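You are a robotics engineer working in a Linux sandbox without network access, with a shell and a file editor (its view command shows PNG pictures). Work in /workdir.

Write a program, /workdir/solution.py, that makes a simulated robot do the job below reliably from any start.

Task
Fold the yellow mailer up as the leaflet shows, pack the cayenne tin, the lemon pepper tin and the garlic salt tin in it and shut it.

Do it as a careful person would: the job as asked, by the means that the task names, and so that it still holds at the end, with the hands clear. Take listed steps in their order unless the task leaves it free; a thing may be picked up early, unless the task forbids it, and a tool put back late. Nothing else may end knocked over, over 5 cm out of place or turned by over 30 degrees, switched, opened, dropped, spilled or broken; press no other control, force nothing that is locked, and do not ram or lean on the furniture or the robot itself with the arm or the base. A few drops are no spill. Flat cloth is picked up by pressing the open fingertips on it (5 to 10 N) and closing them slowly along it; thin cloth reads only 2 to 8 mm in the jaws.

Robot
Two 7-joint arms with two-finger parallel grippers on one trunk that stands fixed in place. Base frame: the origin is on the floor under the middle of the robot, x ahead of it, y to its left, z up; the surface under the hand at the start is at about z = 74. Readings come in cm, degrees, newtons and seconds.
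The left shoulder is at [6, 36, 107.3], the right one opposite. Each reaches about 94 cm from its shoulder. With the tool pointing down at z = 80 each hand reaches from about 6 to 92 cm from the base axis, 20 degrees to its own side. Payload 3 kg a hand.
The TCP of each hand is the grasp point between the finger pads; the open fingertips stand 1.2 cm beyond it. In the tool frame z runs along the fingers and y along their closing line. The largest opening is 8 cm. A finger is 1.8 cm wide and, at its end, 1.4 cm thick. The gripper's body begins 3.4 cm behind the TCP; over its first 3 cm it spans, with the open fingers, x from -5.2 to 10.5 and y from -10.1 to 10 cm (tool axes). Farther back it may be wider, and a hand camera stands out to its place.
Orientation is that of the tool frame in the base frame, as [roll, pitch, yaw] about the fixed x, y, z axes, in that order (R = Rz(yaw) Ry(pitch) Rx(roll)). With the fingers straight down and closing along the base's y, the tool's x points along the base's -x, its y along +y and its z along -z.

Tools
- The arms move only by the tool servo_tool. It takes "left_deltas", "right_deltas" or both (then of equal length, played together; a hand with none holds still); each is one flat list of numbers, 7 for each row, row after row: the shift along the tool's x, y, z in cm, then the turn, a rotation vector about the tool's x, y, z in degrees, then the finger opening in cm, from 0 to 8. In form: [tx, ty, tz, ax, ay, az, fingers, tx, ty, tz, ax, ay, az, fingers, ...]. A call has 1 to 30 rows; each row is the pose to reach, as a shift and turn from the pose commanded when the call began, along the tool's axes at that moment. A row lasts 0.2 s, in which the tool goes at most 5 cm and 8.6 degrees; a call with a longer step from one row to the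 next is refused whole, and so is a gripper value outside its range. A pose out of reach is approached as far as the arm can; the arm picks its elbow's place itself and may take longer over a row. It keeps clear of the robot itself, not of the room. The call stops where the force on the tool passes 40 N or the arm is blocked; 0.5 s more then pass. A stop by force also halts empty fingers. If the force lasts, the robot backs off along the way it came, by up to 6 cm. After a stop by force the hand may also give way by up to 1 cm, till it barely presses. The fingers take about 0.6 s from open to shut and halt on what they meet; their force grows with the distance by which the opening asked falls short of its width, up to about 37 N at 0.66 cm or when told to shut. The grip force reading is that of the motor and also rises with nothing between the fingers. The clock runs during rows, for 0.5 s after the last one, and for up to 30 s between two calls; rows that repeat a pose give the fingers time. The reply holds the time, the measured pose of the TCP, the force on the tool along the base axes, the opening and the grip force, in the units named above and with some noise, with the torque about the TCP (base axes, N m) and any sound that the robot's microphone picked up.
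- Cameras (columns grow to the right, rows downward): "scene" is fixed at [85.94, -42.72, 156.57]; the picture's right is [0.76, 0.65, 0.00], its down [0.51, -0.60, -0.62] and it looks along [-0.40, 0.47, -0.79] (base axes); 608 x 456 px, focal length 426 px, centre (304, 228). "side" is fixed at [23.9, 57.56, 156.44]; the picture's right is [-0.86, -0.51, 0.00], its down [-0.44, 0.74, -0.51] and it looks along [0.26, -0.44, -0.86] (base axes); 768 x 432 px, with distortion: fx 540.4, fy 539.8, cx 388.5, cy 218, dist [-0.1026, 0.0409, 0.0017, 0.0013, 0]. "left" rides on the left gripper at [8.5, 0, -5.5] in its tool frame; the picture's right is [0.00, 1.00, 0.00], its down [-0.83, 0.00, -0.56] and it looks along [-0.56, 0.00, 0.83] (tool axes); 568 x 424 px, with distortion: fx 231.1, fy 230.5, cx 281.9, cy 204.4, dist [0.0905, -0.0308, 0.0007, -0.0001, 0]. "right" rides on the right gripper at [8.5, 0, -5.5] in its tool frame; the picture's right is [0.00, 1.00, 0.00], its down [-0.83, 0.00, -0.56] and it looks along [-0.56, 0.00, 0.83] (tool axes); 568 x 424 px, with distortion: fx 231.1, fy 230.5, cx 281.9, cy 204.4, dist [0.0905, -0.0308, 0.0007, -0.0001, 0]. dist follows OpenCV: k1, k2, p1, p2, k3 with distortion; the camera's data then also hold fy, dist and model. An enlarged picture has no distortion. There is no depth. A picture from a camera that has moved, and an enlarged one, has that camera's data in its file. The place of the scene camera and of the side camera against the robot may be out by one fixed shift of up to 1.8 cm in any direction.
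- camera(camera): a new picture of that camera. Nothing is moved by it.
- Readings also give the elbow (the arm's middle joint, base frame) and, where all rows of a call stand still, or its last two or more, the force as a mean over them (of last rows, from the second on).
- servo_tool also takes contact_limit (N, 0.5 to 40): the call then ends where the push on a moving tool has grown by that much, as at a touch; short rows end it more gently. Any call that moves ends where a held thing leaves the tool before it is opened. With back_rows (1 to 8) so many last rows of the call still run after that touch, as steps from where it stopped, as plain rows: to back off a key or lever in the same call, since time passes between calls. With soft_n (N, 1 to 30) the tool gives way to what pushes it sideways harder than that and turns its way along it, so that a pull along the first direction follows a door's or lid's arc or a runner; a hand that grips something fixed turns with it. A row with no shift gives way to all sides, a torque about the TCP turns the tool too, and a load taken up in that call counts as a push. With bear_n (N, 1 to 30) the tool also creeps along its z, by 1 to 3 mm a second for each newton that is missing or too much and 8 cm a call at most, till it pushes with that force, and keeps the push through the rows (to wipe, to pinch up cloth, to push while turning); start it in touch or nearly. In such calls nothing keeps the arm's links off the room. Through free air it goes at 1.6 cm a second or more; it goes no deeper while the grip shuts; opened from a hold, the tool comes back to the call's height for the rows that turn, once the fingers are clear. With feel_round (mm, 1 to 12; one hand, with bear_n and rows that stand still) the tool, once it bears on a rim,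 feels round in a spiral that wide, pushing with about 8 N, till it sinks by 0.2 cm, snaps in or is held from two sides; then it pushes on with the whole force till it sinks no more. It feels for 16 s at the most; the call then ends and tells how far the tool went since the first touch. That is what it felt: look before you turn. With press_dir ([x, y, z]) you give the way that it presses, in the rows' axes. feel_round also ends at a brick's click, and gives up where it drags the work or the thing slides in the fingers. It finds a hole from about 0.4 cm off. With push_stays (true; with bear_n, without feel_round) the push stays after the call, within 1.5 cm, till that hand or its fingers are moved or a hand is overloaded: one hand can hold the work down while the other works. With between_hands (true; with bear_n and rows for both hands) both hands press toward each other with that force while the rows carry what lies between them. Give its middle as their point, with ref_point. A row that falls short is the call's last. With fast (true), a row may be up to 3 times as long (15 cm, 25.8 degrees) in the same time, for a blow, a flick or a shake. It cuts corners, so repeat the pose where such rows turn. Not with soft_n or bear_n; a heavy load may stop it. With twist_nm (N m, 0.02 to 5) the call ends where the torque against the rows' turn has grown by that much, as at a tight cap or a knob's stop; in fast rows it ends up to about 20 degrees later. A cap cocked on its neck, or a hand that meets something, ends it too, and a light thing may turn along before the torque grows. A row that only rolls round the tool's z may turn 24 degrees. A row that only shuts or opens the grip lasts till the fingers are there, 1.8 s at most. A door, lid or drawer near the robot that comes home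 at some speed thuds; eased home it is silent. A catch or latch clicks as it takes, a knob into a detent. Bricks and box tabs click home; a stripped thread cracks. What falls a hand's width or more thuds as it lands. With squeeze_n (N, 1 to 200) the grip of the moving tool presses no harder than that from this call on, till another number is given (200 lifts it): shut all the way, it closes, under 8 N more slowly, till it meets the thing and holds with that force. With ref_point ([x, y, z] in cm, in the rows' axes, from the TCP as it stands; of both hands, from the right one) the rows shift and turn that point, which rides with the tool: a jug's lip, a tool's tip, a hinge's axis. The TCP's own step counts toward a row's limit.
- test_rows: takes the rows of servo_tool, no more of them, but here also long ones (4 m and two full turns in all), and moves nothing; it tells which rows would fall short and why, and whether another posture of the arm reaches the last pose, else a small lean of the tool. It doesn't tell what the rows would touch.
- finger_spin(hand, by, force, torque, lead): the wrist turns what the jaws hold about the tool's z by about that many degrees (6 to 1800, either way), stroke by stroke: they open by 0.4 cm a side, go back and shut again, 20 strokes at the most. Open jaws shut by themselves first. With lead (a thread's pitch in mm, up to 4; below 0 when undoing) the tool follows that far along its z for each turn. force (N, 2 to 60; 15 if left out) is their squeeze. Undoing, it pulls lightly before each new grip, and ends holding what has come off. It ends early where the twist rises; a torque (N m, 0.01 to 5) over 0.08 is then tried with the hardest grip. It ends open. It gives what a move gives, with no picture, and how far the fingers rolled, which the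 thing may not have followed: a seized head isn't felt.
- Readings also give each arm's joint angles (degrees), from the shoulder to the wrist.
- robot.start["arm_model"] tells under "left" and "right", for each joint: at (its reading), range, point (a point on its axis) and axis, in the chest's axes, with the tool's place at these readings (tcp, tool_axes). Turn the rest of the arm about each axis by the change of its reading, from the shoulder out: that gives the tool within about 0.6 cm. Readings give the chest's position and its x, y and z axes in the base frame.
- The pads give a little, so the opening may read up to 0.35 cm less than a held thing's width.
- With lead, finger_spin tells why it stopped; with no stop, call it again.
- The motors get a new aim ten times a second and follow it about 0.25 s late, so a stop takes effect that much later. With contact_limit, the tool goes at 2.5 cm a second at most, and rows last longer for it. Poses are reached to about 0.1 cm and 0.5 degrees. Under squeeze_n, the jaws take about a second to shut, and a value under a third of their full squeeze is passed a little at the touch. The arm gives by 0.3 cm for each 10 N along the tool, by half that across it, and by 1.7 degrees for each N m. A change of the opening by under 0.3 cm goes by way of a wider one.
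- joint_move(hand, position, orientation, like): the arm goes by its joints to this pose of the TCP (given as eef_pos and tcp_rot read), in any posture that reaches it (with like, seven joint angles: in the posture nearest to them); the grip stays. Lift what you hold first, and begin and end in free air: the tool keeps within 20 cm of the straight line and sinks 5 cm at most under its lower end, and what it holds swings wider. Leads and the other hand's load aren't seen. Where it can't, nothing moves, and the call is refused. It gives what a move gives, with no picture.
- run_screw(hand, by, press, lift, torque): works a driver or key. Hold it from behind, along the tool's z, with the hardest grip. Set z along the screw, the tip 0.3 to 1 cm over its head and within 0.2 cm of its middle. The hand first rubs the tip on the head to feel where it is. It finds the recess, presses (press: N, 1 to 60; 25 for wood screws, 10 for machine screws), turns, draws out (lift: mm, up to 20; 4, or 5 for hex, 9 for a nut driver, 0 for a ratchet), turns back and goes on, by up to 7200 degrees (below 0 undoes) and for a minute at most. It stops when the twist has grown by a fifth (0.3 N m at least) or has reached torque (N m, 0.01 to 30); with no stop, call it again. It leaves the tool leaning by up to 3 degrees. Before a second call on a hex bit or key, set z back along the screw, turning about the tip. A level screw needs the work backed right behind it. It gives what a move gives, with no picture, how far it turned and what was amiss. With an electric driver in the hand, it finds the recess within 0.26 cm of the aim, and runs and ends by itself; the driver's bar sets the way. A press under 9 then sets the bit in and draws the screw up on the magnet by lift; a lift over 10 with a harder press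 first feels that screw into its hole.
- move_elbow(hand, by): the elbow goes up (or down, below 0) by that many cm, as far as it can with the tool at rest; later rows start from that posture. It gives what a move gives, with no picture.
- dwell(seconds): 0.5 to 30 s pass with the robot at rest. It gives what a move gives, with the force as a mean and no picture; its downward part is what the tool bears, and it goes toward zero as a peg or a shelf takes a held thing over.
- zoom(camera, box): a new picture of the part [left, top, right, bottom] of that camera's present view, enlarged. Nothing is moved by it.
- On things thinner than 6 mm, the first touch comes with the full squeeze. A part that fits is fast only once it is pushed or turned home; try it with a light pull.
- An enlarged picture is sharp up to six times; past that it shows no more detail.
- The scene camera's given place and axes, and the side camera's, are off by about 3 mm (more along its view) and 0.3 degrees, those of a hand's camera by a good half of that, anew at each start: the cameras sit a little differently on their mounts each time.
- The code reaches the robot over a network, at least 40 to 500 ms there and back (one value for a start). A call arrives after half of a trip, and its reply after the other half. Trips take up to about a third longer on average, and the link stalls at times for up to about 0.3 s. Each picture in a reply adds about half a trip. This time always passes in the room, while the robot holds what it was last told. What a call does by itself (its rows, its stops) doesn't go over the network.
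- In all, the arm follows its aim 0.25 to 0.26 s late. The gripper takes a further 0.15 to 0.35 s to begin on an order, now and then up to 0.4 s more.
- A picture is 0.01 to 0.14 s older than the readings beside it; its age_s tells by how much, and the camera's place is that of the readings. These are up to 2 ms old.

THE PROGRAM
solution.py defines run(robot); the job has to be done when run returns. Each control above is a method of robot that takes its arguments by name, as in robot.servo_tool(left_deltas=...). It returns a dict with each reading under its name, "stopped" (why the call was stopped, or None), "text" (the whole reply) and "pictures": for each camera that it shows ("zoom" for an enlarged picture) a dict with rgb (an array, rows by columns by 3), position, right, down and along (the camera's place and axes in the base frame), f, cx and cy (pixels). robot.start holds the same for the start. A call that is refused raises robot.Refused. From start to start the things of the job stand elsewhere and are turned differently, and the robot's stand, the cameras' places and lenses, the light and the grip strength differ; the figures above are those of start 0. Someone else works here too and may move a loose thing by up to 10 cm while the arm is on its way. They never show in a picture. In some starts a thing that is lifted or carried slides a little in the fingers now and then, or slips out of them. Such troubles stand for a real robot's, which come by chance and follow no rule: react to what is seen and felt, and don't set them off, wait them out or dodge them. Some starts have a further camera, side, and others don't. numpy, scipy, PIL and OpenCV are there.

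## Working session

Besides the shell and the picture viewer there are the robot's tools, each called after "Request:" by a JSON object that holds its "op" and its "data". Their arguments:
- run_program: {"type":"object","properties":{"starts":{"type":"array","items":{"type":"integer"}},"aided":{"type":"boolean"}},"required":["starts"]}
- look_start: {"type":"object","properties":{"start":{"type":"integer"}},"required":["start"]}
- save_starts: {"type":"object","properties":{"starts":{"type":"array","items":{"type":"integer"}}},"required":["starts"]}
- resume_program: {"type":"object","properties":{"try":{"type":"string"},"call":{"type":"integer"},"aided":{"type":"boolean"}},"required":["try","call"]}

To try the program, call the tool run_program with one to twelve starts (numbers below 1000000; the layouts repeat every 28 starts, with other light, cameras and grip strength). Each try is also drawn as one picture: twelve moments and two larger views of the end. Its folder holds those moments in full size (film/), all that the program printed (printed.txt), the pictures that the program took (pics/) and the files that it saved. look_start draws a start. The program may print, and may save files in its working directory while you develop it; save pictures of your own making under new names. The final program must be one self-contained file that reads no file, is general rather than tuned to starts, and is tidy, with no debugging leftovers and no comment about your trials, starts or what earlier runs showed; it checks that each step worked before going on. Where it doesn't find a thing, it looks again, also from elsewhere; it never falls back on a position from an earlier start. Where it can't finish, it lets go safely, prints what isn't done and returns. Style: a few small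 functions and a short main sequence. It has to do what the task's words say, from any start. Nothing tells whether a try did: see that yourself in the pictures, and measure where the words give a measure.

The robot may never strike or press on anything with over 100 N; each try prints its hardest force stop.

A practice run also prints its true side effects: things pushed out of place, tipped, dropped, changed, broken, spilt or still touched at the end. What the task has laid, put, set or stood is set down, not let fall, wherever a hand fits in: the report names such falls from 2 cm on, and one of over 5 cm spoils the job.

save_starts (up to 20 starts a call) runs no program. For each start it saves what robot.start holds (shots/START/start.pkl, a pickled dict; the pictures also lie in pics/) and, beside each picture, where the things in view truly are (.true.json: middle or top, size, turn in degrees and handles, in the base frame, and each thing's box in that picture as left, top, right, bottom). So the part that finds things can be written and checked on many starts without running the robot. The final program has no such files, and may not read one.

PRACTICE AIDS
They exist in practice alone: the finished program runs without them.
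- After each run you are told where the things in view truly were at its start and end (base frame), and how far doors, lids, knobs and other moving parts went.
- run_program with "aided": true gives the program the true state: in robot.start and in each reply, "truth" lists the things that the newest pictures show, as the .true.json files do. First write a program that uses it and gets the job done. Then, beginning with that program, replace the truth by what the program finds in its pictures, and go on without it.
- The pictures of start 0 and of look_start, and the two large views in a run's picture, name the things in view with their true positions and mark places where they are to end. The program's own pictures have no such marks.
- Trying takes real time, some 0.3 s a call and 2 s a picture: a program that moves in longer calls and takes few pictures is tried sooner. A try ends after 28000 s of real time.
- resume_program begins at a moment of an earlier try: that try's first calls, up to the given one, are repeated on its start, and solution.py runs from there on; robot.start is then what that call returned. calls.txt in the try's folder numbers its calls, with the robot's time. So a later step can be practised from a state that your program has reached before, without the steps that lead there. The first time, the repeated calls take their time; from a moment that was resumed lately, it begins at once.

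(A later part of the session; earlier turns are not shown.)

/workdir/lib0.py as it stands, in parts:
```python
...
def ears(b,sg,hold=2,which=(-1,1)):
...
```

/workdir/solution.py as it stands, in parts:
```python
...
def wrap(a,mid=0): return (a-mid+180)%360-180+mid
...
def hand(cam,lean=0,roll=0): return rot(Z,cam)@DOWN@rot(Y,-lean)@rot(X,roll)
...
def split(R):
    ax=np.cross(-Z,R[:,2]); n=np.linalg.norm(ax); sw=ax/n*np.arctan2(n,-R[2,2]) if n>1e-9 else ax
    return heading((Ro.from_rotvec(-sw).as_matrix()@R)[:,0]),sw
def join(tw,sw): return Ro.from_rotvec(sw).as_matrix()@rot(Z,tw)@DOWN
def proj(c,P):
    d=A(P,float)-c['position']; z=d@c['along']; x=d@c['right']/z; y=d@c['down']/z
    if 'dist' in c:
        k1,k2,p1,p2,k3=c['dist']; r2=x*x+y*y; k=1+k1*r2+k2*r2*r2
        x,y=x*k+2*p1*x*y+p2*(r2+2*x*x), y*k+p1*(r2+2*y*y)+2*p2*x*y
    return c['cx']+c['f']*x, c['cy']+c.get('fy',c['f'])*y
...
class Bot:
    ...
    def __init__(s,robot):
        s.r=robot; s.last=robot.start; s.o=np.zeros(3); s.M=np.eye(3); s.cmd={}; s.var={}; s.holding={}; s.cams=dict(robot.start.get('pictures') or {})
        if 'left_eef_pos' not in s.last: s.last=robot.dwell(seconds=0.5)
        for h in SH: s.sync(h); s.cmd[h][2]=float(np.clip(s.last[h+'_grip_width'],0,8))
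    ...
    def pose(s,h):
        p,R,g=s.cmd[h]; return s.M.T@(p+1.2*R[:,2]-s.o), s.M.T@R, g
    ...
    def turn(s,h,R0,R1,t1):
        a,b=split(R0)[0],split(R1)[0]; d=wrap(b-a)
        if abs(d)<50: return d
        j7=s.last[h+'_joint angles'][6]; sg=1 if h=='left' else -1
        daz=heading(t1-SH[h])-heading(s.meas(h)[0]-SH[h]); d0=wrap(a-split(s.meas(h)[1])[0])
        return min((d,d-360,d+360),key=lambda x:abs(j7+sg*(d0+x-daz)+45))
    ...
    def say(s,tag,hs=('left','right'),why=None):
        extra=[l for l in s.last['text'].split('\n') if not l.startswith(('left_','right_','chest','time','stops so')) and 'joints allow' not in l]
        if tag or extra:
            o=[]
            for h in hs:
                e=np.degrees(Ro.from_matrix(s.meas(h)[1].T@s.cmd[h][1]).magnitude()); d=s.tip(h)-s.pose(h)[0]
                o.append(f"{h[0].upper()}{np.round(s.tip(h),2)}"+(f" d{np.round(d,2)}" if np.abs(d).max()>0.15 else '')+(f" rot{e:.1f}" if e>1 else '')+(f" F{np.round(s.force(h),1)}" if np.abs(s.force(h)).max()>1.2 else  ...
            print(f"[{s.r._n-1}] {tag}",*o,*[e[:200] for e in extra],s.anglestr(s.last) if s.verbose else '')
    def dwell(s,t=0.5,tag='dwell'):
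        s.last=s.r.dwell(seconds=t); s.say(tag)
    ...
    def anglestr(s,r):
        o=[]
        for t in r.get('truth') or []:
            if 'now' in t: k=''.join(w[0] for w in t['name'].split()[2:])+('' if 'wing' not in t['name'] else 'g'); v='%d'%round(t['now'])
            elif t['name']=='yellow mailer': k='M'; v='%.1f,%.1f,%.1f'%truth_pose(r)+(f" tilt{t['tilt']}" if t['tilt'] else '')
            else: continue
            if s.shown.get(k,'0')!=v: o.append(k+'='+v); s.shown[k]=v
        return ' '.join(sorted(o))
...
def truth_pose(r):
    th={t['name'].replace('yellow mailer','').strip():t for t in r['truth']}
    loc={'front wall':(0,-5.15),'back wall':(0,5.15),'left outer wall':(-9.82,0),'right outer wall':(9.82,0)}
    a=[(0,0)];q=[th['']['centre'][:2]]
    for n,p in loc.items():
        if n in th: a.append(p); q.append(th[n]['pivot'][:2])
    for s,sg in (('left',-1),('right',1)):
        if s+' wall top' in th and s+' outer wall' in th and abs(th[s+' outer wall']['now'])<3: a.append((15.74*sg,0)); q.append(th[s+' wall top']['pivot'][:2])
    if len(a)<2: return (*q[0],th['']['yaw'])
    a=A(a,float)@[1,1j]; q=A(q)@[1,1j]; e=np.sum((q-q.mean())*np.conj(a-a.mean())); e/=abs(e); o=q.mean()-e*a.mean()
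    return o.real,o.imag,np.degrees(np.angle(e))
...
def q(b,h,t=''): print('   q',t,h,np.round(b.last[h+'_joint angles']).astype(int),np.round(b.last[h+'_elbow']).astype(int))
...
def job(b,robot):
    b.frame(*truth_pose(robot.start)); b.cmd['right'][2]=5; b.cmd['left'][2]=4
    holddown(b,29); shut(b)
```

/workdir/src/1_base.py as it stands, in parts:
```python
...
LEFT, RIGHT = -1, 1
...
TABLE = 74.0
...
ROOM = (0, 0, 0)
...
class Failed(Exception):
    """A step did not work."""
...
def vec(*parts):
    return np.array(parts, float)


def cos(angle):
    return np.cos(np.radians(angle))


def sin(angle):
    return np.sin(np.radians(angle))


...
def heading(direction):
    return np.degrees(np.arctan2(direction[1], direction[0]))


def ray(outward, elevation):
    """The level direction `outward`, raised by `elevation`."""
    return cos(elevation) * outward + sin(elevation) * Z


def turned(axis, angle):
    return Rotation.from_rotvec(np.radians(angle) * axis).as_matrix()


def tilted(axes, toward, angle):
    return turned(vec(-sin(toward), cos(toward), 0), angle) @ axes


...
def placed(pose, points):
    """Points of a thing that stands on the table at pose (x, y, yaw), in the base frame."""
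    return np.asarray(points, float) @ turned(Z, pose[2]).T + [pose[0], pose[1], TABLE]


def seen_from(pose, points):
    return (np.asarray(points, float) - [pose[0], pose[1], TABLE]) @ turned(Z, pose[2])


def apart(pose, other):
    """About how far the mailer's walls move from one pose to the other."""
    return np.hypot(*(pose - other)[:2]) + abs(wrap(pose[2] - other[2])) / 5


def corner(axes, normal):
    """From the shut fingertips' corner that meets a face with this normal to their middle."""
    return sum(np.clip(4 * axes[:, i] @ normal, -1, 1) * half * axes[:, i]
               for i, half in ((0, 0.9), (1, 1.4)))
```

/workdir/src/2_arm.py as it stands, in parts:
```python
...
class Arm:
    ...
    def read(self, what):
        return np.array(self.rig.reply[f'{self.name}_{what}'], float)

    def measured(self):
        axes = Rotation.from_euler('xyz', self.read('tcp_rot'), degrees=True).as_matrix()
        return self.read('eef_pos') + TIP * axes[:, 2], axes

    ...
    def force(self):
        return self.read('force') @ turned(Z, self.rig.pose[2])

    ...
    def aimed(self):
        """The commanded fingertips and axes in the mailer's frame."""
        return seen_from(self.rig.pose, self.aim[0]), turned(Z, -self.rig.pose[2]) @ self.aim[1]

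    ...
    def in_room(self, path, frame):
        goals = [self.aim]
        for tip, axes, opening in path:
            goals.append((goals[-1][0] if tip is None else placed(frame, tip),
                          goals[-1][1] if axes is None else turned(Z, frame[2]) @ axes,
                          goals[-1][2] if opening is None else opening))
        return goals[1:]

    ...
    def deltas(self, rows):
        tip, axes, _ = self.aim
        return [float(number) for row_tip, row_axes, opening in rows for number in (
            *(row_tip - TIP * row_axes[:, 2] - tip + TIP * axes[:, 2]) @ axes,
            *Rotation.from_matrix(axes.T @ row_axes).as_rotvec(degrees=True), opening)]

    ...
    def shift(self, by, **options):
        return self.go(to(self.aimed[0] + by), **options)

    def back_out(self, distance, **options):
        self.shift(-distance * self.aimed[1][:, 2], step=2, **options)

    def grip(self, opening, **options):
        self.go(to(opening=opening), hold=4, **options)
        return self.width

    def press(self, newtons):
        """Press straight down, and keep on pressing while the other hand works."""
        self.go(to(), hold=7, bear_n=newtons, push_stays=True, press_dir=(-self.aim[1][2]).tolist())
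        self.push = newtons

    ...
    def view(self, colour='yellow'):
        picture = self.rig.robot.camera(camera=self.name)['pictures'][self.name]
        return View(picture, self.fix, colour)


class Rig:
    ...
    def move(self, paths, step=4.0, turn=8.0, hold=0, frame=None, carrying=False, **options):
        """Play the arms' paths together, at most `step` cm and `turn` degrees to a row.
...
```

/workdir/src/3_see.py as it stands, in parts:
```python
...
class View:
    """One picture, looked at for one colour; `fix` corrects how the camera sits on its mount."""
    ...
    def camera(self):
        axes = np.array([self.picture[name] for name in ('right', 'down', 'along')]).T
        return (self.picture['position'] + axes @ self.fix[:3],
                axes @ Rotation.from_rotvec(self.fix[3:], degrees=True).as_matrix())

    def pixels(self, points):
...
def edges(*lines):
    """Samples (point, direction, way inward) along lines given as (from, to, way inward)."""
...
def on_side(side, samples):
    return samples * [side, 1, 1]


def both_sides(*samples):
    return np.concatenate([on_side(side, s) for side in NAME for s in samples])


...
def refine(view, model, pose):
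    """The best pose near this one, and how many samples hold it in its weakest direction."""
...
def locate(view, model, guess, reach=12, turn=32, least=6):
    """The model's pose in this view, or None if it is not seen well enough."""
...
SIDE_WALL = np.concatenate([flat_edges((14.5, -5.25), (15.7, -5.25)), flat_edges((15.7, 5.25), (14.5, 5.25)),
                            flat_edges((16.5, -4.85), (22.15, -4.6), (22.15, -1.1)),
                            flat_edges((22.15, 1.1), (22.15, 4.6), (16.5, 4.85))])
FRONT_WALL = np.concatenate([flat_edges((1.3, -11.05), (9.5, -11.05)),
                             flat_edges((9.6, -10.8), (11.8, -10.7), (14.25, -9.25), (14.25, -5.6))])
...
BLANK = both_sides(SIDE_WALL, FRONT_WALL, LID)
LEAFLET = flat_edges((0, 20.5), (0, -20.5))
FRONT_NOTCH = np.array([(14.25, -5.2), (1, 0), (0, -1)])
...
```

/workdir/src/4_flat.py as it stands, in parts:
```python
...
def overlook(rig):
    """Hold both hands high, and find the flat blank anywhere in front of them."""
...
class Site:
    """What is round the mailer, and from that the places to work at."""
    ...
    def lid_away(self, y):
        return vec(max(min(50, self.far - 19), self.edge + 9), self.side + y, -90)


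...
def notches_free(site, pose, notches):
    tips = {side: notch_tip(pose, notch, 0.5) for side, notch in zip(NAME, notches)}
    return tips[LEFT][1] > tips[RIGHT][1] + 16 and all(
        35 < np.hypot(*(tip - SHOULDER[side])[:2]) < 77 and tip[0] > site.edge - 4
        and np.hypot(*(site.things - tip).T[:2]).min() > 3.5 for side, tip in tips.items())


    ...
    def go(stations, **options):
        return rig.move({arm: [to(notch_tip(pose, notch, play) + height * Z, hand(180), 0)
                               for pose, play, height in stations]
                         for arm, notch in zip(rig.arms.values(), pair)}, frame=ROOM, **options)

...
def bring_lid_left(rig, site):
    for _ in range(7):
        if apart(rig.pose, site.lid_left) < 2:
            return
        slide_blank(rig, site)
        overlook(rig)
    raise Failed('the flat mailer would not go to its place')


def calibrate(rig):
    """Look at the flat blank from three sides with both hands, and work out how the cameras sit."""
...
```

```bash
cd /workdir && cat > mk.sh <<'E'
#!/bin/bash
# mk.sh [dev] : src/*.py (+ dev tail + stdin) -> solution.py
cd /workdir; cat src/[0-9]*.py > solution.py
[ "$1" = dev ] && cat dev.py - >> solution.py
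python3 -m py_compile solution.py
E
cat > dev.py <<'E'

# ======== dev
import sys, pickle, traceback
np.set_printoptions(suppress=True,precision=2,linewidth=200)
SHOWN={}; VERB=set(); LAST={}; CALL0=[0]
def truth_pose(r):
    th={t['name'].replace('yellow mailer','').strip():t for t in r.get('truth') or []}
    if '' not in th: return None
    loc={'front wall':(0,-5.15),'back wall':(0,5.15),'left outer wall':(-9.82,0),'right outer wall':(9.82,0)}
    a=[(0,0)];q=[th['']['centre'][:2]]
    for n,p in loc.items():
        if n in th: a.append(p); q.append(th[n]['pivot'][:2])
    for s,sg in (('left',-1),('right',1)):
        if s+' wall top' in th and s+' outer wall' in th and abs(th[s+' outer wall']['now'])<3: a.append((15.74*sg,0)); q.append(th[s+' wall top']['pivot'][:2])
    if len(a)<2: return vec(*q[0],th['']['yaw'])
    a=np.array(a,float)@[1,1j]; q=np.array(q)@[1,1j]; e=np.sum((q-q.mean())*np.conj(a-a.mean())); e/=abs(e); o=q.mean()-e*a.mean()
    return vec(o.real,o.imag,np.degrees(np.angle(e)))
def angles(r,tol=2.5):
    o=[]
    for t in r.get('truth') or []:
        if 'now' in t:
            k=''.join(w[0] for w in t['name'].split()[2:])+('' if 'wing' not in t['name'] else 'g')
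            if abs(SHOWN.get(k,0)-t['now'])>tol: o.append('%s=%d'%(k,round(t['now']))); SHOWN[k]=t['now']
        elif t['name']=='yellow mailer' and t['tilt']>2: o.append('tilt%d'%t['tilt'])
    return ' '.join(sorted(o))
def where():
    st=[f for f in traceback.extract_stack() if f.filename==__file__ or 'solution' in f.filename]
    st=[f for f in st if f.name not in ('where','_move','move','go','play','_play','shift','grip','back_out','press','run','job','_look','look','<lambda>','w','attempt','<listcomp>')]
    return (st[-1].name,st[-1].lineno) if st else ('job',0)
def N(rig): return rig.robot._n-1+CALL0[0]
def state(rig,arms):
    o=[]
    for a in arms:
        d=a.tip-a.aimed[0]
        o.append(a.name[0].upper()+str(np.round(a.tip,2))+(f' d{d}' if np.abs(d).max()>0.25 else '')+(f' F{np.round(a.force,1)}' if np.abs(a.force).max()>2 else '')+(f' g{a.width}' if abs(a.width-a.aim[2])>0.1 else ''))
    t=truth_pose(rig.reply)
    if t is not None and apart(t,LAST.get('t',t*0))>0.35: LAST['t']=t; o.append('M%s'%np.round(t,1))
    return ' '.join(o)+' '+angles(rig.reply)
play0=Rig.play
def _play(rig,rows,options):
    r=play0(rig,rows,options); w=where()
    extra=[l[:170] for l in rig.reply['text'].split('\n') if not l.startswith(('left_','right_','chest','time','stops so','hardest press')) and 'joints allow' not in l and l.strip()]
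    if rig.reply['right_elbow'][1]<-41: extra.append('ELB%.0f'%rig.reply['right_elbow'][1])
    if extra or w[0] in VERB or 'all' in VERB: print(f'[{N(rig)}] {w[0]}:{w[1]}',state(rig,rows),*extra,*([np.round(a.read('joint angles')).astype(int) for a in rows] if r[0] and 'reach' in r[0] else []))
    return r
Rig.play=_play
view0=Arm.view
def _view(arm,colour='yellow'):
    r=arm.rig.robot.camera(camera=arm.name); v=View(r['pictures'][arm.name],arm.fix,colour); LAST['r']=r
    if r.get('truth') is not None:
        pickle.dump(dict(picture=v.picture,fix=arm.fix,truth=r['truth'],tp=truth_pose(r),guess=arm.rig.pose,where=where(),colour=colour,tip=arm.measured()),open('v%03d_%s.pkl'%(N(arm.rig),where()[0]),'wb'))
    return v
Arm.view=_view
def err(pose,r=None):
    t=truth_pose(r or LAST['r'])
    if t is None or pose is None: return pose
    return np.r_[seen_from(t,placed(pose,(0,0,0)))[:2],wrap(pose[2]-t[2])]
look0=look; CHEAT=[False]
def _look(arm,model,*a,**k):
    w=where(); rig=arm.rig; before=rig.pose
    if CHEAT[0]:
        v=arm.view(); p=locate(v,model,rig.pose); t=truth_pose(LAST['r'])
        if t is None: t=rig.pose
        print(f'[{N(rig)}] {w[0]} look{arm.name[0]} (cheat) err',err(p),round(refine(v,model,t)[1]),angles(LAST['r'])); rig.pose=t; return apart(t,before)
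    m=look0(arm,model,*a,**k); print(f'[{N(rig)}] {w[0]} look{arm.name[0]} moved {m:.2f} err',err(rig.pose),angles(LAST['r'])); return m
look=_look
def traced(name):
    f=globals()[name]
    def w(*a,**k):
        rig=a[0] if isinstance(a[0],Rig) else a[0].rig
        try: r=f(*a,**k)
        except Failed as e: print(f'[{N(rig)}] {name} FAILED {e}',angles(rig.reply)); raise
        print(f"[{N(rig)}] {name} t={rig.reply['time']:.0f}",'' if r is None else r,angles(rig.reply)); return r
    globals()[name]=w
def snap(rig,cam='scene',at=(0,3,3),half=22):
    c=rig.robot.camera(camera=cam)['pictures'][cam]; P=placed(rig.pose,at); x,y=View(c,np.zeros(6),'red').pixels(P); w=half*c['f']/((P-c['position'])@c['along']); H,W=c['rgb'].shape[:2]; w=min(w,W/2); h=w*H/W
    x=np.clip(x,w,W-w); y=np.clip(y,h,H-h); rig.robot.zoom(camera=cam,box=[int(x-w),int(y-h),int(x+w),int(y+h)])
def dev_run(robot,job):
    if 'left_eef_pos' not in robot.start: robot.start=robot.dwell(seconds=0.5)
    rig=Rig(robot)
    try: job(rig)
    except Failed as e: print('HALT',e,where()); snap(rig)
E
./mk.sh dev <<'E'
def run(robot):
    rig=Rig(robot); a=rig.left
    for cam in (180,90):
      for az in (-30,0,20,40):
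        o=[]
        for z in (0.1,12):
          for r in (34,33,32,31,30):
            g=a.in_room([to((6+r*cos(az),36+r*sin(az),z),hand(cam),0)],ROOM)
            t=robot.test_rows(left_deltas=a.deltas(g))['text']
            if 'short by' in t: o.append((z,r,t[t.find('('):][:60])); break
        print(cam,az,o)
    print(t[:300])
E
```

```text
(no output)
```

Request:
{"op": "run_program", "data": {"starts": [5], "aided": true}}

```text
start 5: the program ran to its end; ended at 9 s after 80 calls; force stops 0; side effects: none; picture: runs/082_start5/film.png
truly, at the start (base frame, cm): yellow mailer middle [43.6, 19.5, 74.1], turned -26.0 degrees; cayenne tin middle [39.0, -8.6, 75.6], turned -139.0 degrees; yellow mailer inside top [43.8, 19.8, 74.3], turned -26.0 degrees; lemon pepper tin middle [44.2, -15.3, 75.6], turned -144.0 degrees; garlic salt tin middle [49.4, -22.0, 75.6], turned -138.0 degrees; yellow mailer lid middle [50.7, 33.9, 74.1], turned to -0.0 degrees (shut 90.0, open 0.0); yellow mailer right lid wing middle [60.4, 29.2, 74.1], turned to 0.0 degrees (shut 90.0, open 0.0); yellow mailer tuck flap middle [54.0, 40.7, 74.1], turned to -0.0 degrees (shut 90.0, open 0.0); yellow mailer back wall middle [47.2, 26.8, 74.1], turned to -0.0 degrees (shut 90.0, open 0.0); yellow mailer right back ear middle [57.7, 21.5, 74.1], turned to 0.0 degrees (shut 90.0, open 0.0); yellow mailer leaflet middle [78.8, 28.2, 87.3], turned -101.0 degrees; yellow mailer left lid wing middle [40.9, 38.7, 74.1], turned to 0.0 degrees (shut 90.0, open 0.0); yellow mailer right outer wall middle [55.2, 13.9, 74.1], turned to -0.0 degrees (shut 90.0, open 0.0); yellow mailer left back ear middle [36.6, 31.8, 74.1], turned to 0.0 degrees (shut 90.0, open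 0.0); yellow mailer right wall top middle [58.1, 12.4, 74.1], turned to -0.0 degrees (shut 90.0, open 0.0); small teal board middle [44.2, -15.3, 74.4], turned -142.0 degrees
truly, at the end (base frame, cm): yellow mailer middle [43.6, 19.5, 74.1], turned -26.0 degrees; cayenne tin middle [39.0, -8.6, 75.6], turned -139.0 degrees; yellow mailer inside top [43.8, 19.8, 74.3], turned -26.0 degrees; lemon pepper tin middle [44.2, -15.3, 75.6], turned -144.0 degrees; garlic salt tin middle [49.4, -22.0, 75.6], turned -138.0 degrees; yellow mailer lid middle [50.7, 33.9, 74.1], turned to -0.0 degrees (shut 90.0, open 0.0); yellow mailer right lid wing middle [60.4, 29.2, 74.1], turned to 0.0 degrees (shut 90.0, open 0.0); yellow mailer tuck flap middle [54.0, 40.7, 74.1], turned to -0.0 degrees (shut 90.0, open 0.0); yellow mailer back wall middle [47.2, 26.8, 74.1], turned to -0.0 degrees (shut 90.0, open 0.0); yellow mailer right back ear middle [57.7, 21.5, 74.1], turned to 0.0 degrees (shut 90.0, open 0.0); yellow mailer leaflet middle [78.8, 28.2, 87.3], turned -101.0 degrees; yellow mailer left lid wing middle [40.9, 38.7, 74.1], turned to 0.0 degrees (shut 90.0, open 0.0); yellow mailer right outer wall middle [55.2, 13.9, 74.1], turned to -0.0 degrees (shut 90.0, open 0.0); yellow mailer left back ear middle [36.6, 31.8, 74.1], turned to 0.0 degrees (shut 90.0, open 0.0); yellow mailer right wall top middle [58.1, 12.4, 74.1], turned to -0.0 degrees (shut 90.0, open 0.0); small teal board middle [44.2, -15.3, 74.4], turned -142.0 degrees
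truly, parts that move: yellow mailer lid turns from 90 (shut) to 0 (open) degrees: -0 at the start, -0 to -0 on the way, -0 at the end; yellow mailer right lid wing turns from 90 (shut) to 0 (open) degrees: 0 at the start, 0 to 0 on the way, 0 at the end; yellow mailer tuck flap turns from 90 (shut) to 0 (open) degrees: -0 at the start, -0 to -0 on the way, -0 at the end; yellow mailer back wall turns from 90 (shut) to 0 (open) degrees: -0 at the start, -0 to -0 on the way, -0 at the end; yellow mailer right back ear turns from 90 (shut) to 0 (open) degrees: 0 at the start, 0 to 0 on the way, 0 at the end; yellow mailer left lid wing turns from 90 (shut) to 0 (open) degrees: 0 at the start, 0 to 0 on the way, 0 at the end; yellow mailer right outer wall turns from 90 (shut) to 0 (open) degrees: -0 at the start, -0 to -0 on the way, -0 at the end; yellow mailer left back ear turns from 90 (shut) to 0 (open) degrees: 0 at the start, 0 to 0 on the way, 0 at the end
180 -30 []
180 0 []
180 20 []
180 40 []
90 -30 []
90 0 []
90 20 []
90 40 []
every row is in reach
```

```bash
cd /workdir && sed -i 's|35 < np.hypot(\*(tip - SHOULDER\[side\])\[:2\]) < 77|31 < np.hypot(*(tip - SHOULDER[side])[:2]) < 78.5|' src/4_flat.py && python3 - <<'E'
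s=open('/workdir/src/4_flat.py').read()
s=s.replace("        if apart(rig.pose, site.lid_left) < 2:\n","        off = rig.pose - site.lid_left\n        if np.hypot(*off[:2]) < 1.8 and abs(off[2]) < 7:\n")
open('/workdir/src/4_flat.py','w').write(s)
s=open('/workdir/src/3_see.py').read()
s=s.replace("LEAFLET = ","""FRONT_FOOT = edges(((0, -5.27, 0.05), (9.5, -5.27, 0.05), (0, 1, 1)))
HEM = edges(((9.94, -5.2, 0.05), (9.94, 5.2, 0.05), (-1, 0, 1)), ((9.94, -5.2, 6.2), (9.94, 5.2, 6.2), (-1, 0, -1)),
            ((9.96, -5.25, 0.3), (9.96, -5.25, 6), (-1, 1, 0)), ((9.96, 5.25, 0.3), (9.96, 5.25, 6), (-1, -1, 0)))
BACK_UP = both_sides(SIDE_WALL, FRONT_WALL)
BOTH_UP = both_sides(SIDE_WALL, FRONT_FOOT)
ONE_HEM = np.concatenate([both_sides(FRONT_FOOT), on_side(LEFT, HEM), on_side(RIGHT, SIDE_WALL)])
BOX = both_sides(FRONT_FOOT, HEM)
LEAFLET = """)
open('/workdir/src/3_see.py','w').write(s)
E
cat > src/5_fold.py <<'E'
# ---------------------------------------------------------------- holding the mailer

def wall_grip(side, rock=0, lean=90, wall=None):
    """The grip on the front wall, with the mailer rocked back on its back crease by `rock`."""
    crease = BACK_CREASE + 10.3 * ray(-Y, rock) + 6.5 * side * X
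    return to(crease + 3.7 * ray(-Y, lean if wall is None else wall),
              tilted(hand(90 - 90 * side, 22), -90, 90 - lean))


def hem_grip(side):
    return to(vec(9.48 * side, -2, 3.8), hand(-90, 25))


def perch(arm):
    """Wait beside the mailer, with a view of its front and of this side."""
    arm.go(to((21 * arm.side, -8, 15), hand(-90 + 55 * arm.side, 5)))


def pinch(arm, grip, opening, approach=7):
    """Come in along the fingers and shut them; tell whether there is card between them."""
    tip, axes, _ = grip
    arm.go(to(tip - approach * axes[:, 2], axes, opening))
    return arm.go(to(tip), step=2) and 0.12 < arm.grip(0) < 1.4


def let_go(arm):
    arm.go(to(arm.aimed[0] + 0.05 * Z, opening=3), hold=3)
    arm.back_out(7)


def take_hold(arm, grip, model):
    """Take the mailer in this grip and press it to the table; the other hand lets go of it."""
    other = arm.rig.arms[-arm.side]
    for _ in range(3):
        if pinch(arm, grip, 3.5):
            if other.push:
                let_go(other)
                perch(other)
            arm.press(8)
            return
        let_go(arm)
        perch(arm)
        look(arm, model)
    raise Failed('the mailer could not be taken hold of')


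def carry(holder, goal):
    """Slide the held mailer over the table to the pose `goal`."""
    rig = holder.rig
    tip, axes = holder.aimed
    change = vec(*(goal - rig.pose)[:2], wrap(goal[2] - rig.pose[2]))
    poses = [rig.pose + share * change for share in np.linspace(0, 1, 3 + int(abs(change[2]) / 6))]
    holder.go(*[to(placed(pose, tip) + (0.1 - TABLE) * Z, turned(Z, pose[2]) @ axes) for pose in poses],
              frame=ROOM, step=2)
    rig.pose = goal
    holder.press(8)


def bring(holder, goal, grip, model):
    """Carry the mailer to `goal` and see that it is there, still held as it should be."""
    other = holder.rig.arms[-holder.side]
    for _ in range(4):
        carry(holder, goal)
        perch(other)
        look(other, model)
        if holder.width < 0.12 or np.linalg.norm(holder.tip - grip[0]) > 1.2:
            let_go(holder)
            look(other, model)
            take_hold(holder, grip, model)
        if apart(holder.rig.pose, goal) < 2:
            return
    raise Failed('the mailer would not come along')


# ---------------------------------------------------------------- back and front walls

def poke(crease, outward, angle, radius, lean):
    """The fingertips against the outside of a panel that stands at this angle."""
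    normal, axes = ray(outward, angle - 90), hand(heading(outward), lean)
    return to(crease + radius * ray(outward, angle) + 0.14 * normal + corner(axes, normal), axes)


def prop(crease, outward, angle, radius, lean, depth):
    """The fingers' side under a panel's free edge, with their tips `depth` past that edge."""
    axes = hand(heading(outward), lean)
    edge = crease + radius * ray(outward, angle) + 0.14 * ray(outward, angle - 90)
    return to(edge + 0.9 * axes[:, 0] + depth * axes[:, 2], axes)


def pin_blank(rig):
    """Press the blank's floor down with the right hand; tell whether it lay where it was seen."""
    rig.move({rig.left: [to((0, 27.8, 12), hand(90), 4)], rig.right: [to((-1, -2, 12), hand(-93, 24), 6)]})
    if look(rig.left, BLANK) > 1:
        return False
    rig.right.go(to((-1, -2, 1.3)))
    rig.right.press(13)
    return look(rig.left, BLANK) < 1


def curl_lid(arm):
    """Lift the tuck flap's edge by friction, so that it keeps a gap for a finger."""
    def rim(angle):
        radius = 21.15 - 0.015 * angle - 0.0016 * max(angle - 16, 0) ** 2
        return radius * ray(Y, angle) + 0.14 * ray(Y, angle - 90)

    arm.go(to((0, 27.8, 0.8)))
    arm.go(to((0, 27.5, 0.03)), step=0.2)
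    for _ in range(12):
        arm.shift(-0.07 * Y, hold=1)
        if arm.force[1] > 5:
            break
    start = arm.aimed[0] - rim(0)
    arm.go(*[to(start + rim(angle)) for angle in np.linspace(0, 31, 9)[1:]], hold=8)
    arm.go(to(arm.aimed[0] + 2.5 * Y), to((0, 28.5, 5), hand(90, 20)), to((0, 28.5, 0.6)),
           to((0, 27.1, 0.6)), step=2)


def crease_back(arm):
    """Raise the lid from under its edge, then bend the back wall well past upright."""
    def under_lid(wall, lid, radius, lean):
        return poke(BACK_CREASE + 5.91 * ray(Y, wall), Y, wall + lid, radius, lean)

    arm.go(*[prop(BACK_CREASE, Y, angle, 21.35, lean, depth) for angle, lean, depth in (
        (7, 27, 1.4), (10, 35, 2), (15, 42, 2.3), (22, 48, 2.3), (30, 50, 2.3), (45, 50, 2.3))],
           *[under_lid(wall, 28, 12.5, 50) for wall in (35, 55, 80)], under_lid(72, 24, 8, 45),
           to((0, 12, 7)), to((0, 11, 4.2), hand(90, 42)), step=1.5)
    arm.go(*[poke(BACK_CREASE, Y, *place) for place in (
        (72, 5.2, 42), (90, 5.4, 44), (105, 5.3, 44), (122, 5.1, 42), (138, 4.7, 38), (149, 4.4, 35))], step=0.7)
    for _ in range(8):
        if heading((arm.tip - BACK_CREASE)[1:]) > 142.3 or np.linalg.norm(arm.force) > 22:
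            break
        arm.shift(-0.2 * ray(Y, 70), hold=1)
    arm.rig.dwell(6)
    resisted = np.linalg.norm(arm.force) > 2.5
    arm.go(*[poke(BACK_CREASE, Y, angle, 4.6, lean) for angle, lean in (
        (140, 35), (130, 38), (110, 43), (90, 43), (70, 42))],
           to((0, 20, 6)), to((0, 24, 24), hand(90, 10), 0), step=2)
    return resisted


def fold_back_wall(rig, site):
    for _ in range(5):
        bring_lid_left(rig, site)
        done = calibrate(rig) and pin_blank(rig)
        if done:
            curl_lid(rig.left)
            done = crease_back(rig.left)
        rig.right.go(to(rig.right.tip + Z), to((-1, -14, 12), hand(-93, 15)), step=2)
        if done:
            return
        overlook(rig)
    raise Failed('the back wall would not fold')


def fold_front_wall(rig):
    """Rock the mailer back by its lid, take the raised front wall and bend it down on its crease."""
    left, right = rig.left, rig.right

    def lid(angle, radius, lean):
        return to(BACK_CREASE + radius * ray(Y, angle), tilted(hand(180), 90, lean))

    for _ in range(4):
        look(right, BACK_UP)
        tip, axes, _ = lid(62, 18.6, 40)
        left.go(to(tip - 7 * axes[:, 2], axes, 8))
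        if look(right, BACK_UP) > 1:
            continue
        left.go(to(tip), to(opening=3.5), hold=2)
        left.go(lid(52, 18.6, 42), lid(40, 18.6, 44), lid(26, 18.8, 44), lid(12, 19.3, 42), step=1)
        held = pinch(right, wall_grip(RIGHT, 38, 58, wall=38), 8, approach=8)
        if not held:
            let_go(right)
            right.go(to((-1, -14, 12), hand(-93, 15)))
        left.go(to(opening=8), to(left.aimed[0] + [0, 4, 4]), to((0, 30, 22), hand(180)))
        if held:
            right.go(*[wall_grip(RIGHT, rock, lean) for rock, lean in (
                (32, 58), (22, 62), (12, 68), (4, 75), (0, 82), (0, 90), (0, 98))], step=0.7, turn=3, hold=8)
            right.go(wall_grip(RIGHT), turn=2)
            return
    raise Failed('the front wall would not fold')


# ---------------------------------------------------------------- ears and side walls

def ear_point(side, end, angle, axes):
    """The fingertips on the outside of the ear at the front (-1) or back (1) end."""
    wall, radius, height = (90, 3.3, 3.2) if end < 0 else (
        84, np.interp(angle, [50, 110], [3.9, 2.9]), np.interp(angle, [30, 90], [3.0, 2.6]))
    up, inward = ray(end * Y, wall), ray(end * Y, wall + 90)
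    normal = side * sin(angle) * X - cos(angle) * inward
    point = (vec(9.5 * side, 5.15 * end, 0.14) + radius * (side * cos(angle) * X + sin(angle) * inward)
             + 0.14 * normal + corner(axes, normal))
    return point + up * (height - point[2]) / up[2]


def fold_ears(arm):
    side = arm.side
    for end, most, lean, gap in ((-1, 132, 20, 0.9), (1, 150, 30, 1.9 if side == LEFT else 1.6)):
        axes = hand(-90 + 45 * side, lean)
        start = ear_point(side, end, 0, axes) + end * gap * Y
        beside = start + 4 * side * X
        arm.go(to(beside + 8 * Z * (end < 0), axes, 0), to(beside), to(start))
        arm.go(*[to(ear_point(side, end, angle, axes)) for angle in np.linspace(0, most, 16)], step=1, hold=2)
        arm.go(*[to(ear_point(side, end, angle, axes)) for angle in range(most, 60, -20)],
               to((17 * side, 0, 3.2)), step=1)


def stand_back_wall(arm):
    """Press on the folded back ear's slanted corner, which draws the back wall upright."""
    def over(wall):
        return BACK_CREASE + vec(10.2 * arm.side, -0.9, 0) + 4.75 * ray(Y, wall) + 3.55 * ray(Y, wall + 90)

    arm.go(to((17 * arm.side, 1, 8)), to(over(68) + 1.2 * Z, hand(-90), 0))
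    arm.go(*[to(over(wall)) for wall in (76, 82, 89)], step=0.3, hold=2)
    arm.shift(vec(0, -0.7, 2), step=1)


def raise_side(arm):
    """Tip the mailer so that a finger gets under this side wall, and push the wall up."""
    rig, outward = arm.rig, arm.side * X
    holder, crease = rig.arms[-arm.side], vec(9.82 * arm.side, -2, 0.14)
    tip, axes = holder.aimed

    def tipped(angle):
        roll = turned(Y, -arm.side * angle)
        return to(roll @ (tip + 14.3 * outward) - 14.3 * outward + 0.2 * Z, roll @ axes)

    arm.go(to(vec(0, -2.5, 8) + 27 * outward, hand(heading(outward), 32), 0))
    rig.move({holder: [tipped(13)], arm: [to(vec(0, -2, 5.2) + 26 * outward)]}, turn=3)
    arm.shift(-5 * outward, step=1)
    rig.move({holder: [tipped(0)], arm: [prop(crease, outward, 36, 12.25, 35, 2)]}, turn=2)
    holder.press(9)
    arm.go(prop(crease, outward, 45, 12.2, 48, 2.2),
           *[poke(crease, outward, angle, 11, 45) for angle in (45, 55, 68)], step=1)


def roll_hem(arm):
    """Open the fingers astride the raised wall, and roll its inner half over the ears."""
    outward = arm.side * X

    def astride(point, normal, lean, opening, share=1):
        axes = tilted(hand(heading(outward) - 90 * share * arm.side), heading(outward), lean)
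        across = ray(outward, -lean)
        offset = (opening / 2 + 0.7 + 0.7 * np.clip(4 * across @ normal, -1, 1)) * across
        return to(point + (offset if opening else corner(axes, normal)), axes, opening)

    def on_inner(angle):
        normal = ray(outward, angle)
        return (vec(0, -1, 6.06) + 9.82 * outward + 0.68 * ray(outward, 90 + angle / 2)
                + 4.1 * ray(outward, 90 + angle) + 0.14 * normal), normal

    def pinched(angle):
        point, normal = on_inner(angle)
        lean = 0.28 * (180 - angle)
        return astride(point, normal, lean, (10 - point @ outward) / cos(lean))

    normal = ray(outward, -20)
    point = vec(0, -1, 0.14) + 9.82 * outward + 10.8 * ray(outward, 70) + 0.14 * normal
    arm.go(*[astride(point, normal, lean, 0, share) for share, lean in ((0.33, 40), (0.66, 35), (1, 30))])
    arm.go(*[astride(point, normal, 30, opening) for opening in (1.5, 3, 4.5, 6)], step=0.4)
    arm.go(*[astride(*on_inner(angle), lean, opening) for angle, lean, opening in (
        (-10, 30, 6), (0, 30, 6), (20, 30, 6), (40, 30, 6), (60, 30, 5.6), (75, 28, 5.6), (90, 25, 5.6))], step=1)
    arm.go(*[pinched(angle) for angle in (105, 120, 135, 148)], step=0.4)


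def latch_hem(arm):
    """Bear on the rolled wall with the palm, work it down, and pinch its tab into the slot."""
    def at(u, z, opening=None):
        return to((u * arm.side, -1, z), hand(-90), opening)

    clicks = arm.rig.clicks
    for _ in range(3):
        arm.go(at(8.45, 2.3, 3.1), step=0.3, hold=2)
        arm.go(to(), hold=10, bear_n=25)
        for _ in range(6):
            if arm.tip[2] < 1.62:
                break
            arm.go(*[to(opening=opening) for opening in 4 * (4.5, 4.5, 4.5, 3.1, 3.1, 3.1)], bear_n=25)
        arm.go(at(8.5, 2.2, 3.1))
        arm.go(at(9.1, 2.25, 1.9), at(9.5, 2.35, 0), step=0.2, hold=4, squeeze_n=200)
        arm.go(to(), hold=3, squeeze_n=10)
        arm.go(to(), hold=24, bear_n=25)
        arm.go(at(9.5, 2.1))
        latched = arm.width < 1.2 and arm.rig.clicks > clicks
        arm.grip(2.5, squeeze_n=200)
        if latched:
            arm.go(at(9.5, 9), step=1)
            return
    raise Failed(f'the {arm.name} inner wall did not latch')


def fold_side(arm):
    fold_ears(arm)
    if arm.side == LEFT:
        stand_back_wall(arm)
    raise_side(arm)
    roll_hem(arm)
    latch_hem(arm)


# ---------------------------------------------------------------- the lid's flaps

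def on_lid(back, u, along, off):
    """A point `along` the open lid and `off` its inside, with the lid `back` from upright."""
    return BACK_CREASE + 5.91 * ray(Y, 84) + u * X + along * ray(Y, 90 - back) + off * ray(Y, 180 - back)


def fold_wing(arm, back):
    """Sweep the wing over onto the lid, and push on till the lid leans far back."""
    def at(u, along, off, back=back):
        return to(on_lid(back, u * arm.side, along, off), hand(-90 + 70 * arm.side, 40), 0)

    arm.go(at(19, 5, 2), at(17.5, 4.2, -2), at(14.2, 4.2, -2))
    arm.go(at(13.5, 4.2, 1), at(12.3, 4.3, 3.5), at(10, 4.5, 5), at(7.5, 4.5, 4.4), at(6, 4.5, 2.2),
           at(5.5, 4.5, 1.3), step=0.8)
    for pushed in (45, 53, 60, 66, 72):
        arm.go(at(5.5, 4.5, 1.3, pushed), step=0.4)
        if np.linalg.norm(arm.force) > 10:
            break
    arm.go(at(6, 4.5, 2.6, pushed - 6), at(7.5, 4.5, 4.4, 50), at(12, 5, 5, 45), at(17, 6, 5), step=1.2)


def fold_tuck(arm):
    def at(back, tuck):
        return to(on_lid(back, 4.5 * arm.side, 9.96 + 2.4 * cos(tuck), 2.4 * sin(tuck)),
                  tilted(hand(90 - 90 * arm.side), 90, back - tuck))

    arm.go(to((16 * arm.side, 8, 24)))
    for back in (42, 32, 52):
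        if pinch(arm, to(at(back, 0)[0], at(back, 25)[1]), 7, approach=5):
            arm.go(at(50, 45), at(58, 70), at(62, 95), step=0.8, turn=5, hold=3)
            arm.go(at(54, 72), at(45, 55), turn=5)
            arm.grip(4)
            arm.back_out(6)
            return
        let_go(arm)
    raise Failed('the tuck flap could not be taken hold of')


def fold_mailer(rig, site):
    left, right = rig.left, rig.right
    fold_back_wall(rig, site)
    fold_front_wall(rig)
    bring(right, site.lid_away(2), wall_grip(RIGHT), BOTH_UP)
    fold_side(left)
    left.go(to((-14, -5, 12)))
    take_hold(left, wall_grip(LEFT), ONE_HEM)
    bring(left, site.lid_away(7), wall_grip(LEFT), ONE_HEM)
    fold_side(right)
    fold_wing(right, 37)
    take_hold(right, hem_grip(RIGHT), BOX)
    bring(right, site.lid_away(0), hem_grip(RIGHT), BOX)
    fold_wing(left, 42)
    fold_tuck(left)
    let_go(right)


E
sed -i 's|^DOWN = .*|&\nBACK_CREASE = np.array([0, 5.15, 0.14])|' src/1_base.py
cat >> dev.py <<'E'
for n in 'slide_blank calibrate curl_lid crease_back fold_front_wall take_hold fold_ears stand_back_wall raise_side roll_hem latch_hem fold_wing fold_tuck'.split(): traced(n)
def mksite(rig):
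    s=Site(rig); print('site edge',s.edge,'far %.1f side %.1f'%(s.far,s.side),'A',s.lid_left,'B',s.lid_away(0),'err',err(rig.pose,rig.reply)); return s
E
./mk.sh dev <<'E'
def job(rig):
    site=mksite(rig); VERB.update(['slide_blank','raise_side','crease_back'])
    bring_lid_left(rig,site); print(rig.pose,err(rig.pose))
    f=fold_front_wall
    def ff(rig): f(rig); CHEAT[0]=True; print(rig.left.fix,rig.right.fix)
    globals()['fold_front_wall']=ff
    fold_mailer(rig,site); snap(rig)
def run(robot): dev_run(robot,job)
E
```

```text
(no output)
```

Request:
{"op": "run_program", "data": {"starts": [8], "aided": true}}

```text
start 8: the program ran to its end; ended at 432 s after 172 calls; force stops 0; side effects: none; picture: runs/083_start8/film.png
truly, at the start (base frame, cm): yellow mailer middle [47.9, 16.0, 74.2], turned -79.0 degrees; cayenne tin middle [47.6, -27.7, 75.6], turned 11.0 degrees; yellow mailer inside top [48.3, 16.1, 74.3], turned -79.0 degrees; lemon pepper tin middle [46.5, -19.2, 75.7], turned 6.0 degrees; garlic salt tin middle [45.3, -10.8, 75.7], turned 12.0 degrees; yellow mailer left lid wing middle [61.6, 29.7, 74.2], turned to 0.0 degrees (shut 90.0, open 0.0); yellow mailer lid middle [63.7, 19.1, 74.2], turned to -0.0 degrees (shut 90.0, open 0.0); yellow mailer tuck flap middle [71.1, 20.5, 74.2], turned to 0.0 degrees (shut 90.0, open 0.0); yellow mailer back wall middle [55.9, 17.6, 74.2], turned to -0.0 degrees (shut 90.0, open 0.0); yellow mailer left back ear middle [53.5, 29.1, 74.2], turned to 0.0 degrees (shut 90.0, open 0.0); yellow mailer right lid wing middle [65.8, 8.4, 74.2], turned to 0.0 degrees (shut 90.0, open 0.0); yellow mailer left outer wall middle [45.5, 28.6, 74.2], turned to -0.0 degrees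 (shut 90.0, open 0.0); yellow mailer leaflet middle [89.5, 22.3, 87.3], turned -81.0 degrees; yellow mailer right back ear middle [58.0, 6.0, 74.2], turned to -0.0 degrees (shut 90.0, open 0.0); yellow mailer left wall top middle [44.8, 31.8, 74.2], turned to -0.0 degrees (shut 90.0, open 0.0); yellow mailer left inner wall middle [44.2, 34.9, 74.2], turned to -0.0 degrees (shut 90.0, open 0.0)
truly, at the end (base frame, cm): yellow mailer middle [50.0, 22.1, 74.1], turned -90.0 degrees; cayenne tin middle [47.6, -27.7, 75.6], turned 11.0 degrees; yellow mailer inside top [50.4, 22.1, 74.3], turned -90.0 degrees; lemon pepper tin middle [46.5, -19.2, 75.6], turned 6.0 degrees; garlic salt tin middle [45.3, -10.8, 75.6], turned 12.0 degrees; yellow mailer right wall top middle [50.0, 12.6, 80.1], turned to 87.5 degrees (shut 90.0, open 0.0); yellow mailer tuck flap middle [62.1, 22.2, 90.1], turned to 47.4 degrees (shut 90.0, open 0.0); yellow mailer right front ear middle [47.0, 12.6, 77.1], turned to 89.4 degrees (shut 90.0, open 0.0); yellow mailer right inner wall middle [50.0, 13.0, 77.2], turned to 91.8 degrees (shut 90.0, open 0.0); yellow mailer right outer wall middle [50.0, 12.3, 77.1], turned to 89.5 degrees (shut 90.0, open 0.0); yellow mailer right back ear middle [53.3, 12.6, 77.2], turned to 89.4 degrees (shut 90.0, open 0.0); yellow mailer front wall middle [44.7, 22.1, 77.1], turned to 87.1 degrees (shut 90.0, open 0.0); yellow mailer left lid wing middle [57.5, 30.5, 85.2], turned to 98.1 degrees (shut 90.0, open 0.0); yellow mailer right lid wing middle [57.6, 13.8, 85.2], turned to 99.5 degrees (shut 90.0, open 0.0); yellow mailer lid middle [59.1, 22.2, 83.8], turned to -33.8 degrees (shut 90.0, open 0.0); yellow mailer back wall middle [55.5, 22.1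, 77.1], turned to 83.1 degrees (shut 90.0, open 0.0)
truly, parts that move: yellow mailer left lid wing turns from 90 (shut) to 0 (open) degrees: 0 at the start, -1.4 to 172 on the way, 98.1 at the end; yellow mailer lid turns from 90 (shut) to 0 (open) degrees: -0 at the start, -62.1 to 31.1 on the way, -33.8 at the end; yellow mailer tuck flap turns from 90 (shut) to 0 (open) degrees: 0 at the start, -0.5 to 92.2 on the way, 47.4 at the end; yellow mailer back wall turns from 90 (shut) to 0 (open) degrees: -0 at the start, -0 to 144 on the way, 83.1 at the end; yellow mailer left back ear turns from 90 (shut) to 0 (open) degrees: 0 at the start, -21.2 to 145.9 on the way, 89.4 at the end; yellow mailer right lid wing turns from 90 (shut) to 0 (open) degrees: 0 at the start, -5.1 to 172 on the way, 99.5 at the end; yellow mailer left outer wall turns from 90 (shut) to 0 (open) degrees: -0 at the start, -0 to 90 on the way, 89.5 at the end; yellow mailer right back ear turns from 90 (shut) to 0 (open) degrees: -0 at the start, -21.2 to 144.9 on the way, 89.4 at the end
=141 l=-54 lbe=-13 rbe=-13
[45] crease_back:714 L[0.09 1.67 2.85] d[0.09 0.63 0.74] F[-6.3 11.7 16.8] 
[46] crease_back:714 L[0.09 1.61 2.77] d[0.09 0.64 0.85] F[-4.8 11.9 19.6] l=-57 lbe=-19 rbe=-19
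[48] crease_back:717 L[-0.07 23.91 23.96] bw=81 l=-29 lbe=-8 rbe=-8
[48] crease_back t=104 True 
[50] fold_front_wall lookr moved 0.42 err [-0.05 -0.07 -0.11] 
[52] fold_front_wall lookr moved 0.03 err [-0.05 -0.06 -0.18] 
[55] pinch:604 R[ 9.52 -9.83 14.97] M[ 50.3  23.4 -19. ] bw=73 tilt42 ELB-42
[60] fold_front_wall t=139  bw=70 fw=90
[ 0.05 -0.    0.11  0.16 -0.04  0.18] [-0.03  0.1   0.04  0.    0.01 -0.09]
[64] bring lookl (cheat) err [-0.02  0.06  0.08] 16 
[70] fold_ears t=169  lbe=77 lfe=81
[73] stand_back_wall t=177  
[74] raise_side:810 L[-27.01  -2.5    7.99] M[ 50.1  24.1 -89.9] bw=81
[75] raise_side:811 R[ 7.59 -5.24  5.29] d[ 0.02 -0.07 -0.35] F[-0.3  0.2  3.5] g0.31 L[-26.05  -2.02   5.24] M[ 50.1  23.5 -90. ] riw=3 row=3 rwt=6 tilt12
[76] raise_side:812 L[-21.06  -1.95   5.19] tilt12
[77] raise_side:813 R[ 6.53 -5.22  3.75] g0.28 L[-19.45  -1.95   5.04] M[ 50.2  24.  -90.6] liw=10 low=26 lwt=11 rwt=1
[78] raise_side:814 R[ 6.53 -5.21  3.75] F[ 2.2 -1.5  8. ] g0.28 
[79] raise_side:815 L[-14.74  -1.98   9.65] lbe=81 lfe=87 liw=6 low=62 lwt=7
[79] raise_side t=192  
[83] roll_hem t=205  bw=75 lbe=91 liw=88 low=89 lwt=60
[93] latch_hem:864 L[-9.41 -0.97  1.62] d[-0.05 -0.06  0.74] F[-3.2 -3.6 24.7] g0.95 bw=83 liw=96 lwt=85 heard: click
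[96] latch_hem t=260  
[104] take_hold t=278  
[108] bring lookr (cheat) err [-0.07  0.14 -0.35] 14 
[114] fold_ears t=305  rbe=77 rfe=81
[115] raise_side:810 R[27.   -2.55  8.03] M[ 50.   29.  -90.1] l=-32 ELB-43
[116] raise_side:811 L[-7.6  -5.15  5.43] g0.28 R[25.95 -2.01  5.2 ] M[ 50.   29.4 -89.7] fw=84 tilt14 ELB-41
[117] raise_side:812 R[21.01 -2.    5.15] tilt14
[118] raise_side:813 L[-6.55 -5.18  4.02] F[-0.9 -0.4  2.1] g0.28 R[19.39 -2.06  5.06] M[ 50.  29. -90.] fw=88 riw=9 row=27 rwt=10
[119] raise_side:814 L[-6.53 -5.17  3.81] F[ 0.9 -0.2  6.5] g0.28 
[120] raise_side:815 R[14.68 -1.96  9.67] rbe=84 rfe=87 row=62 rwt=7
[120] raise_side t=318  
[124] roll_hem t=331  rbe=90 rfe=90 riw=52 row=90 rwt=94
[130] latch_hem:864 R[ 9.44 -0.88  1.57] d[ 0.1  -0.07  0.69] F[ 6.7 -4.4 23.1] g0.97 riw=90 rwt=90 heard: click
[133] latch_hem t=353  
[141] fold_wing t=372  rlwg=100
[148] take_hold t=387  
[152] bring lookl (cheat) err [ 0.01  0.06 -0.07] 15 
[160] fold_wing t=410  llwg=98
[168] fold_tuck t=428  tf=47
```

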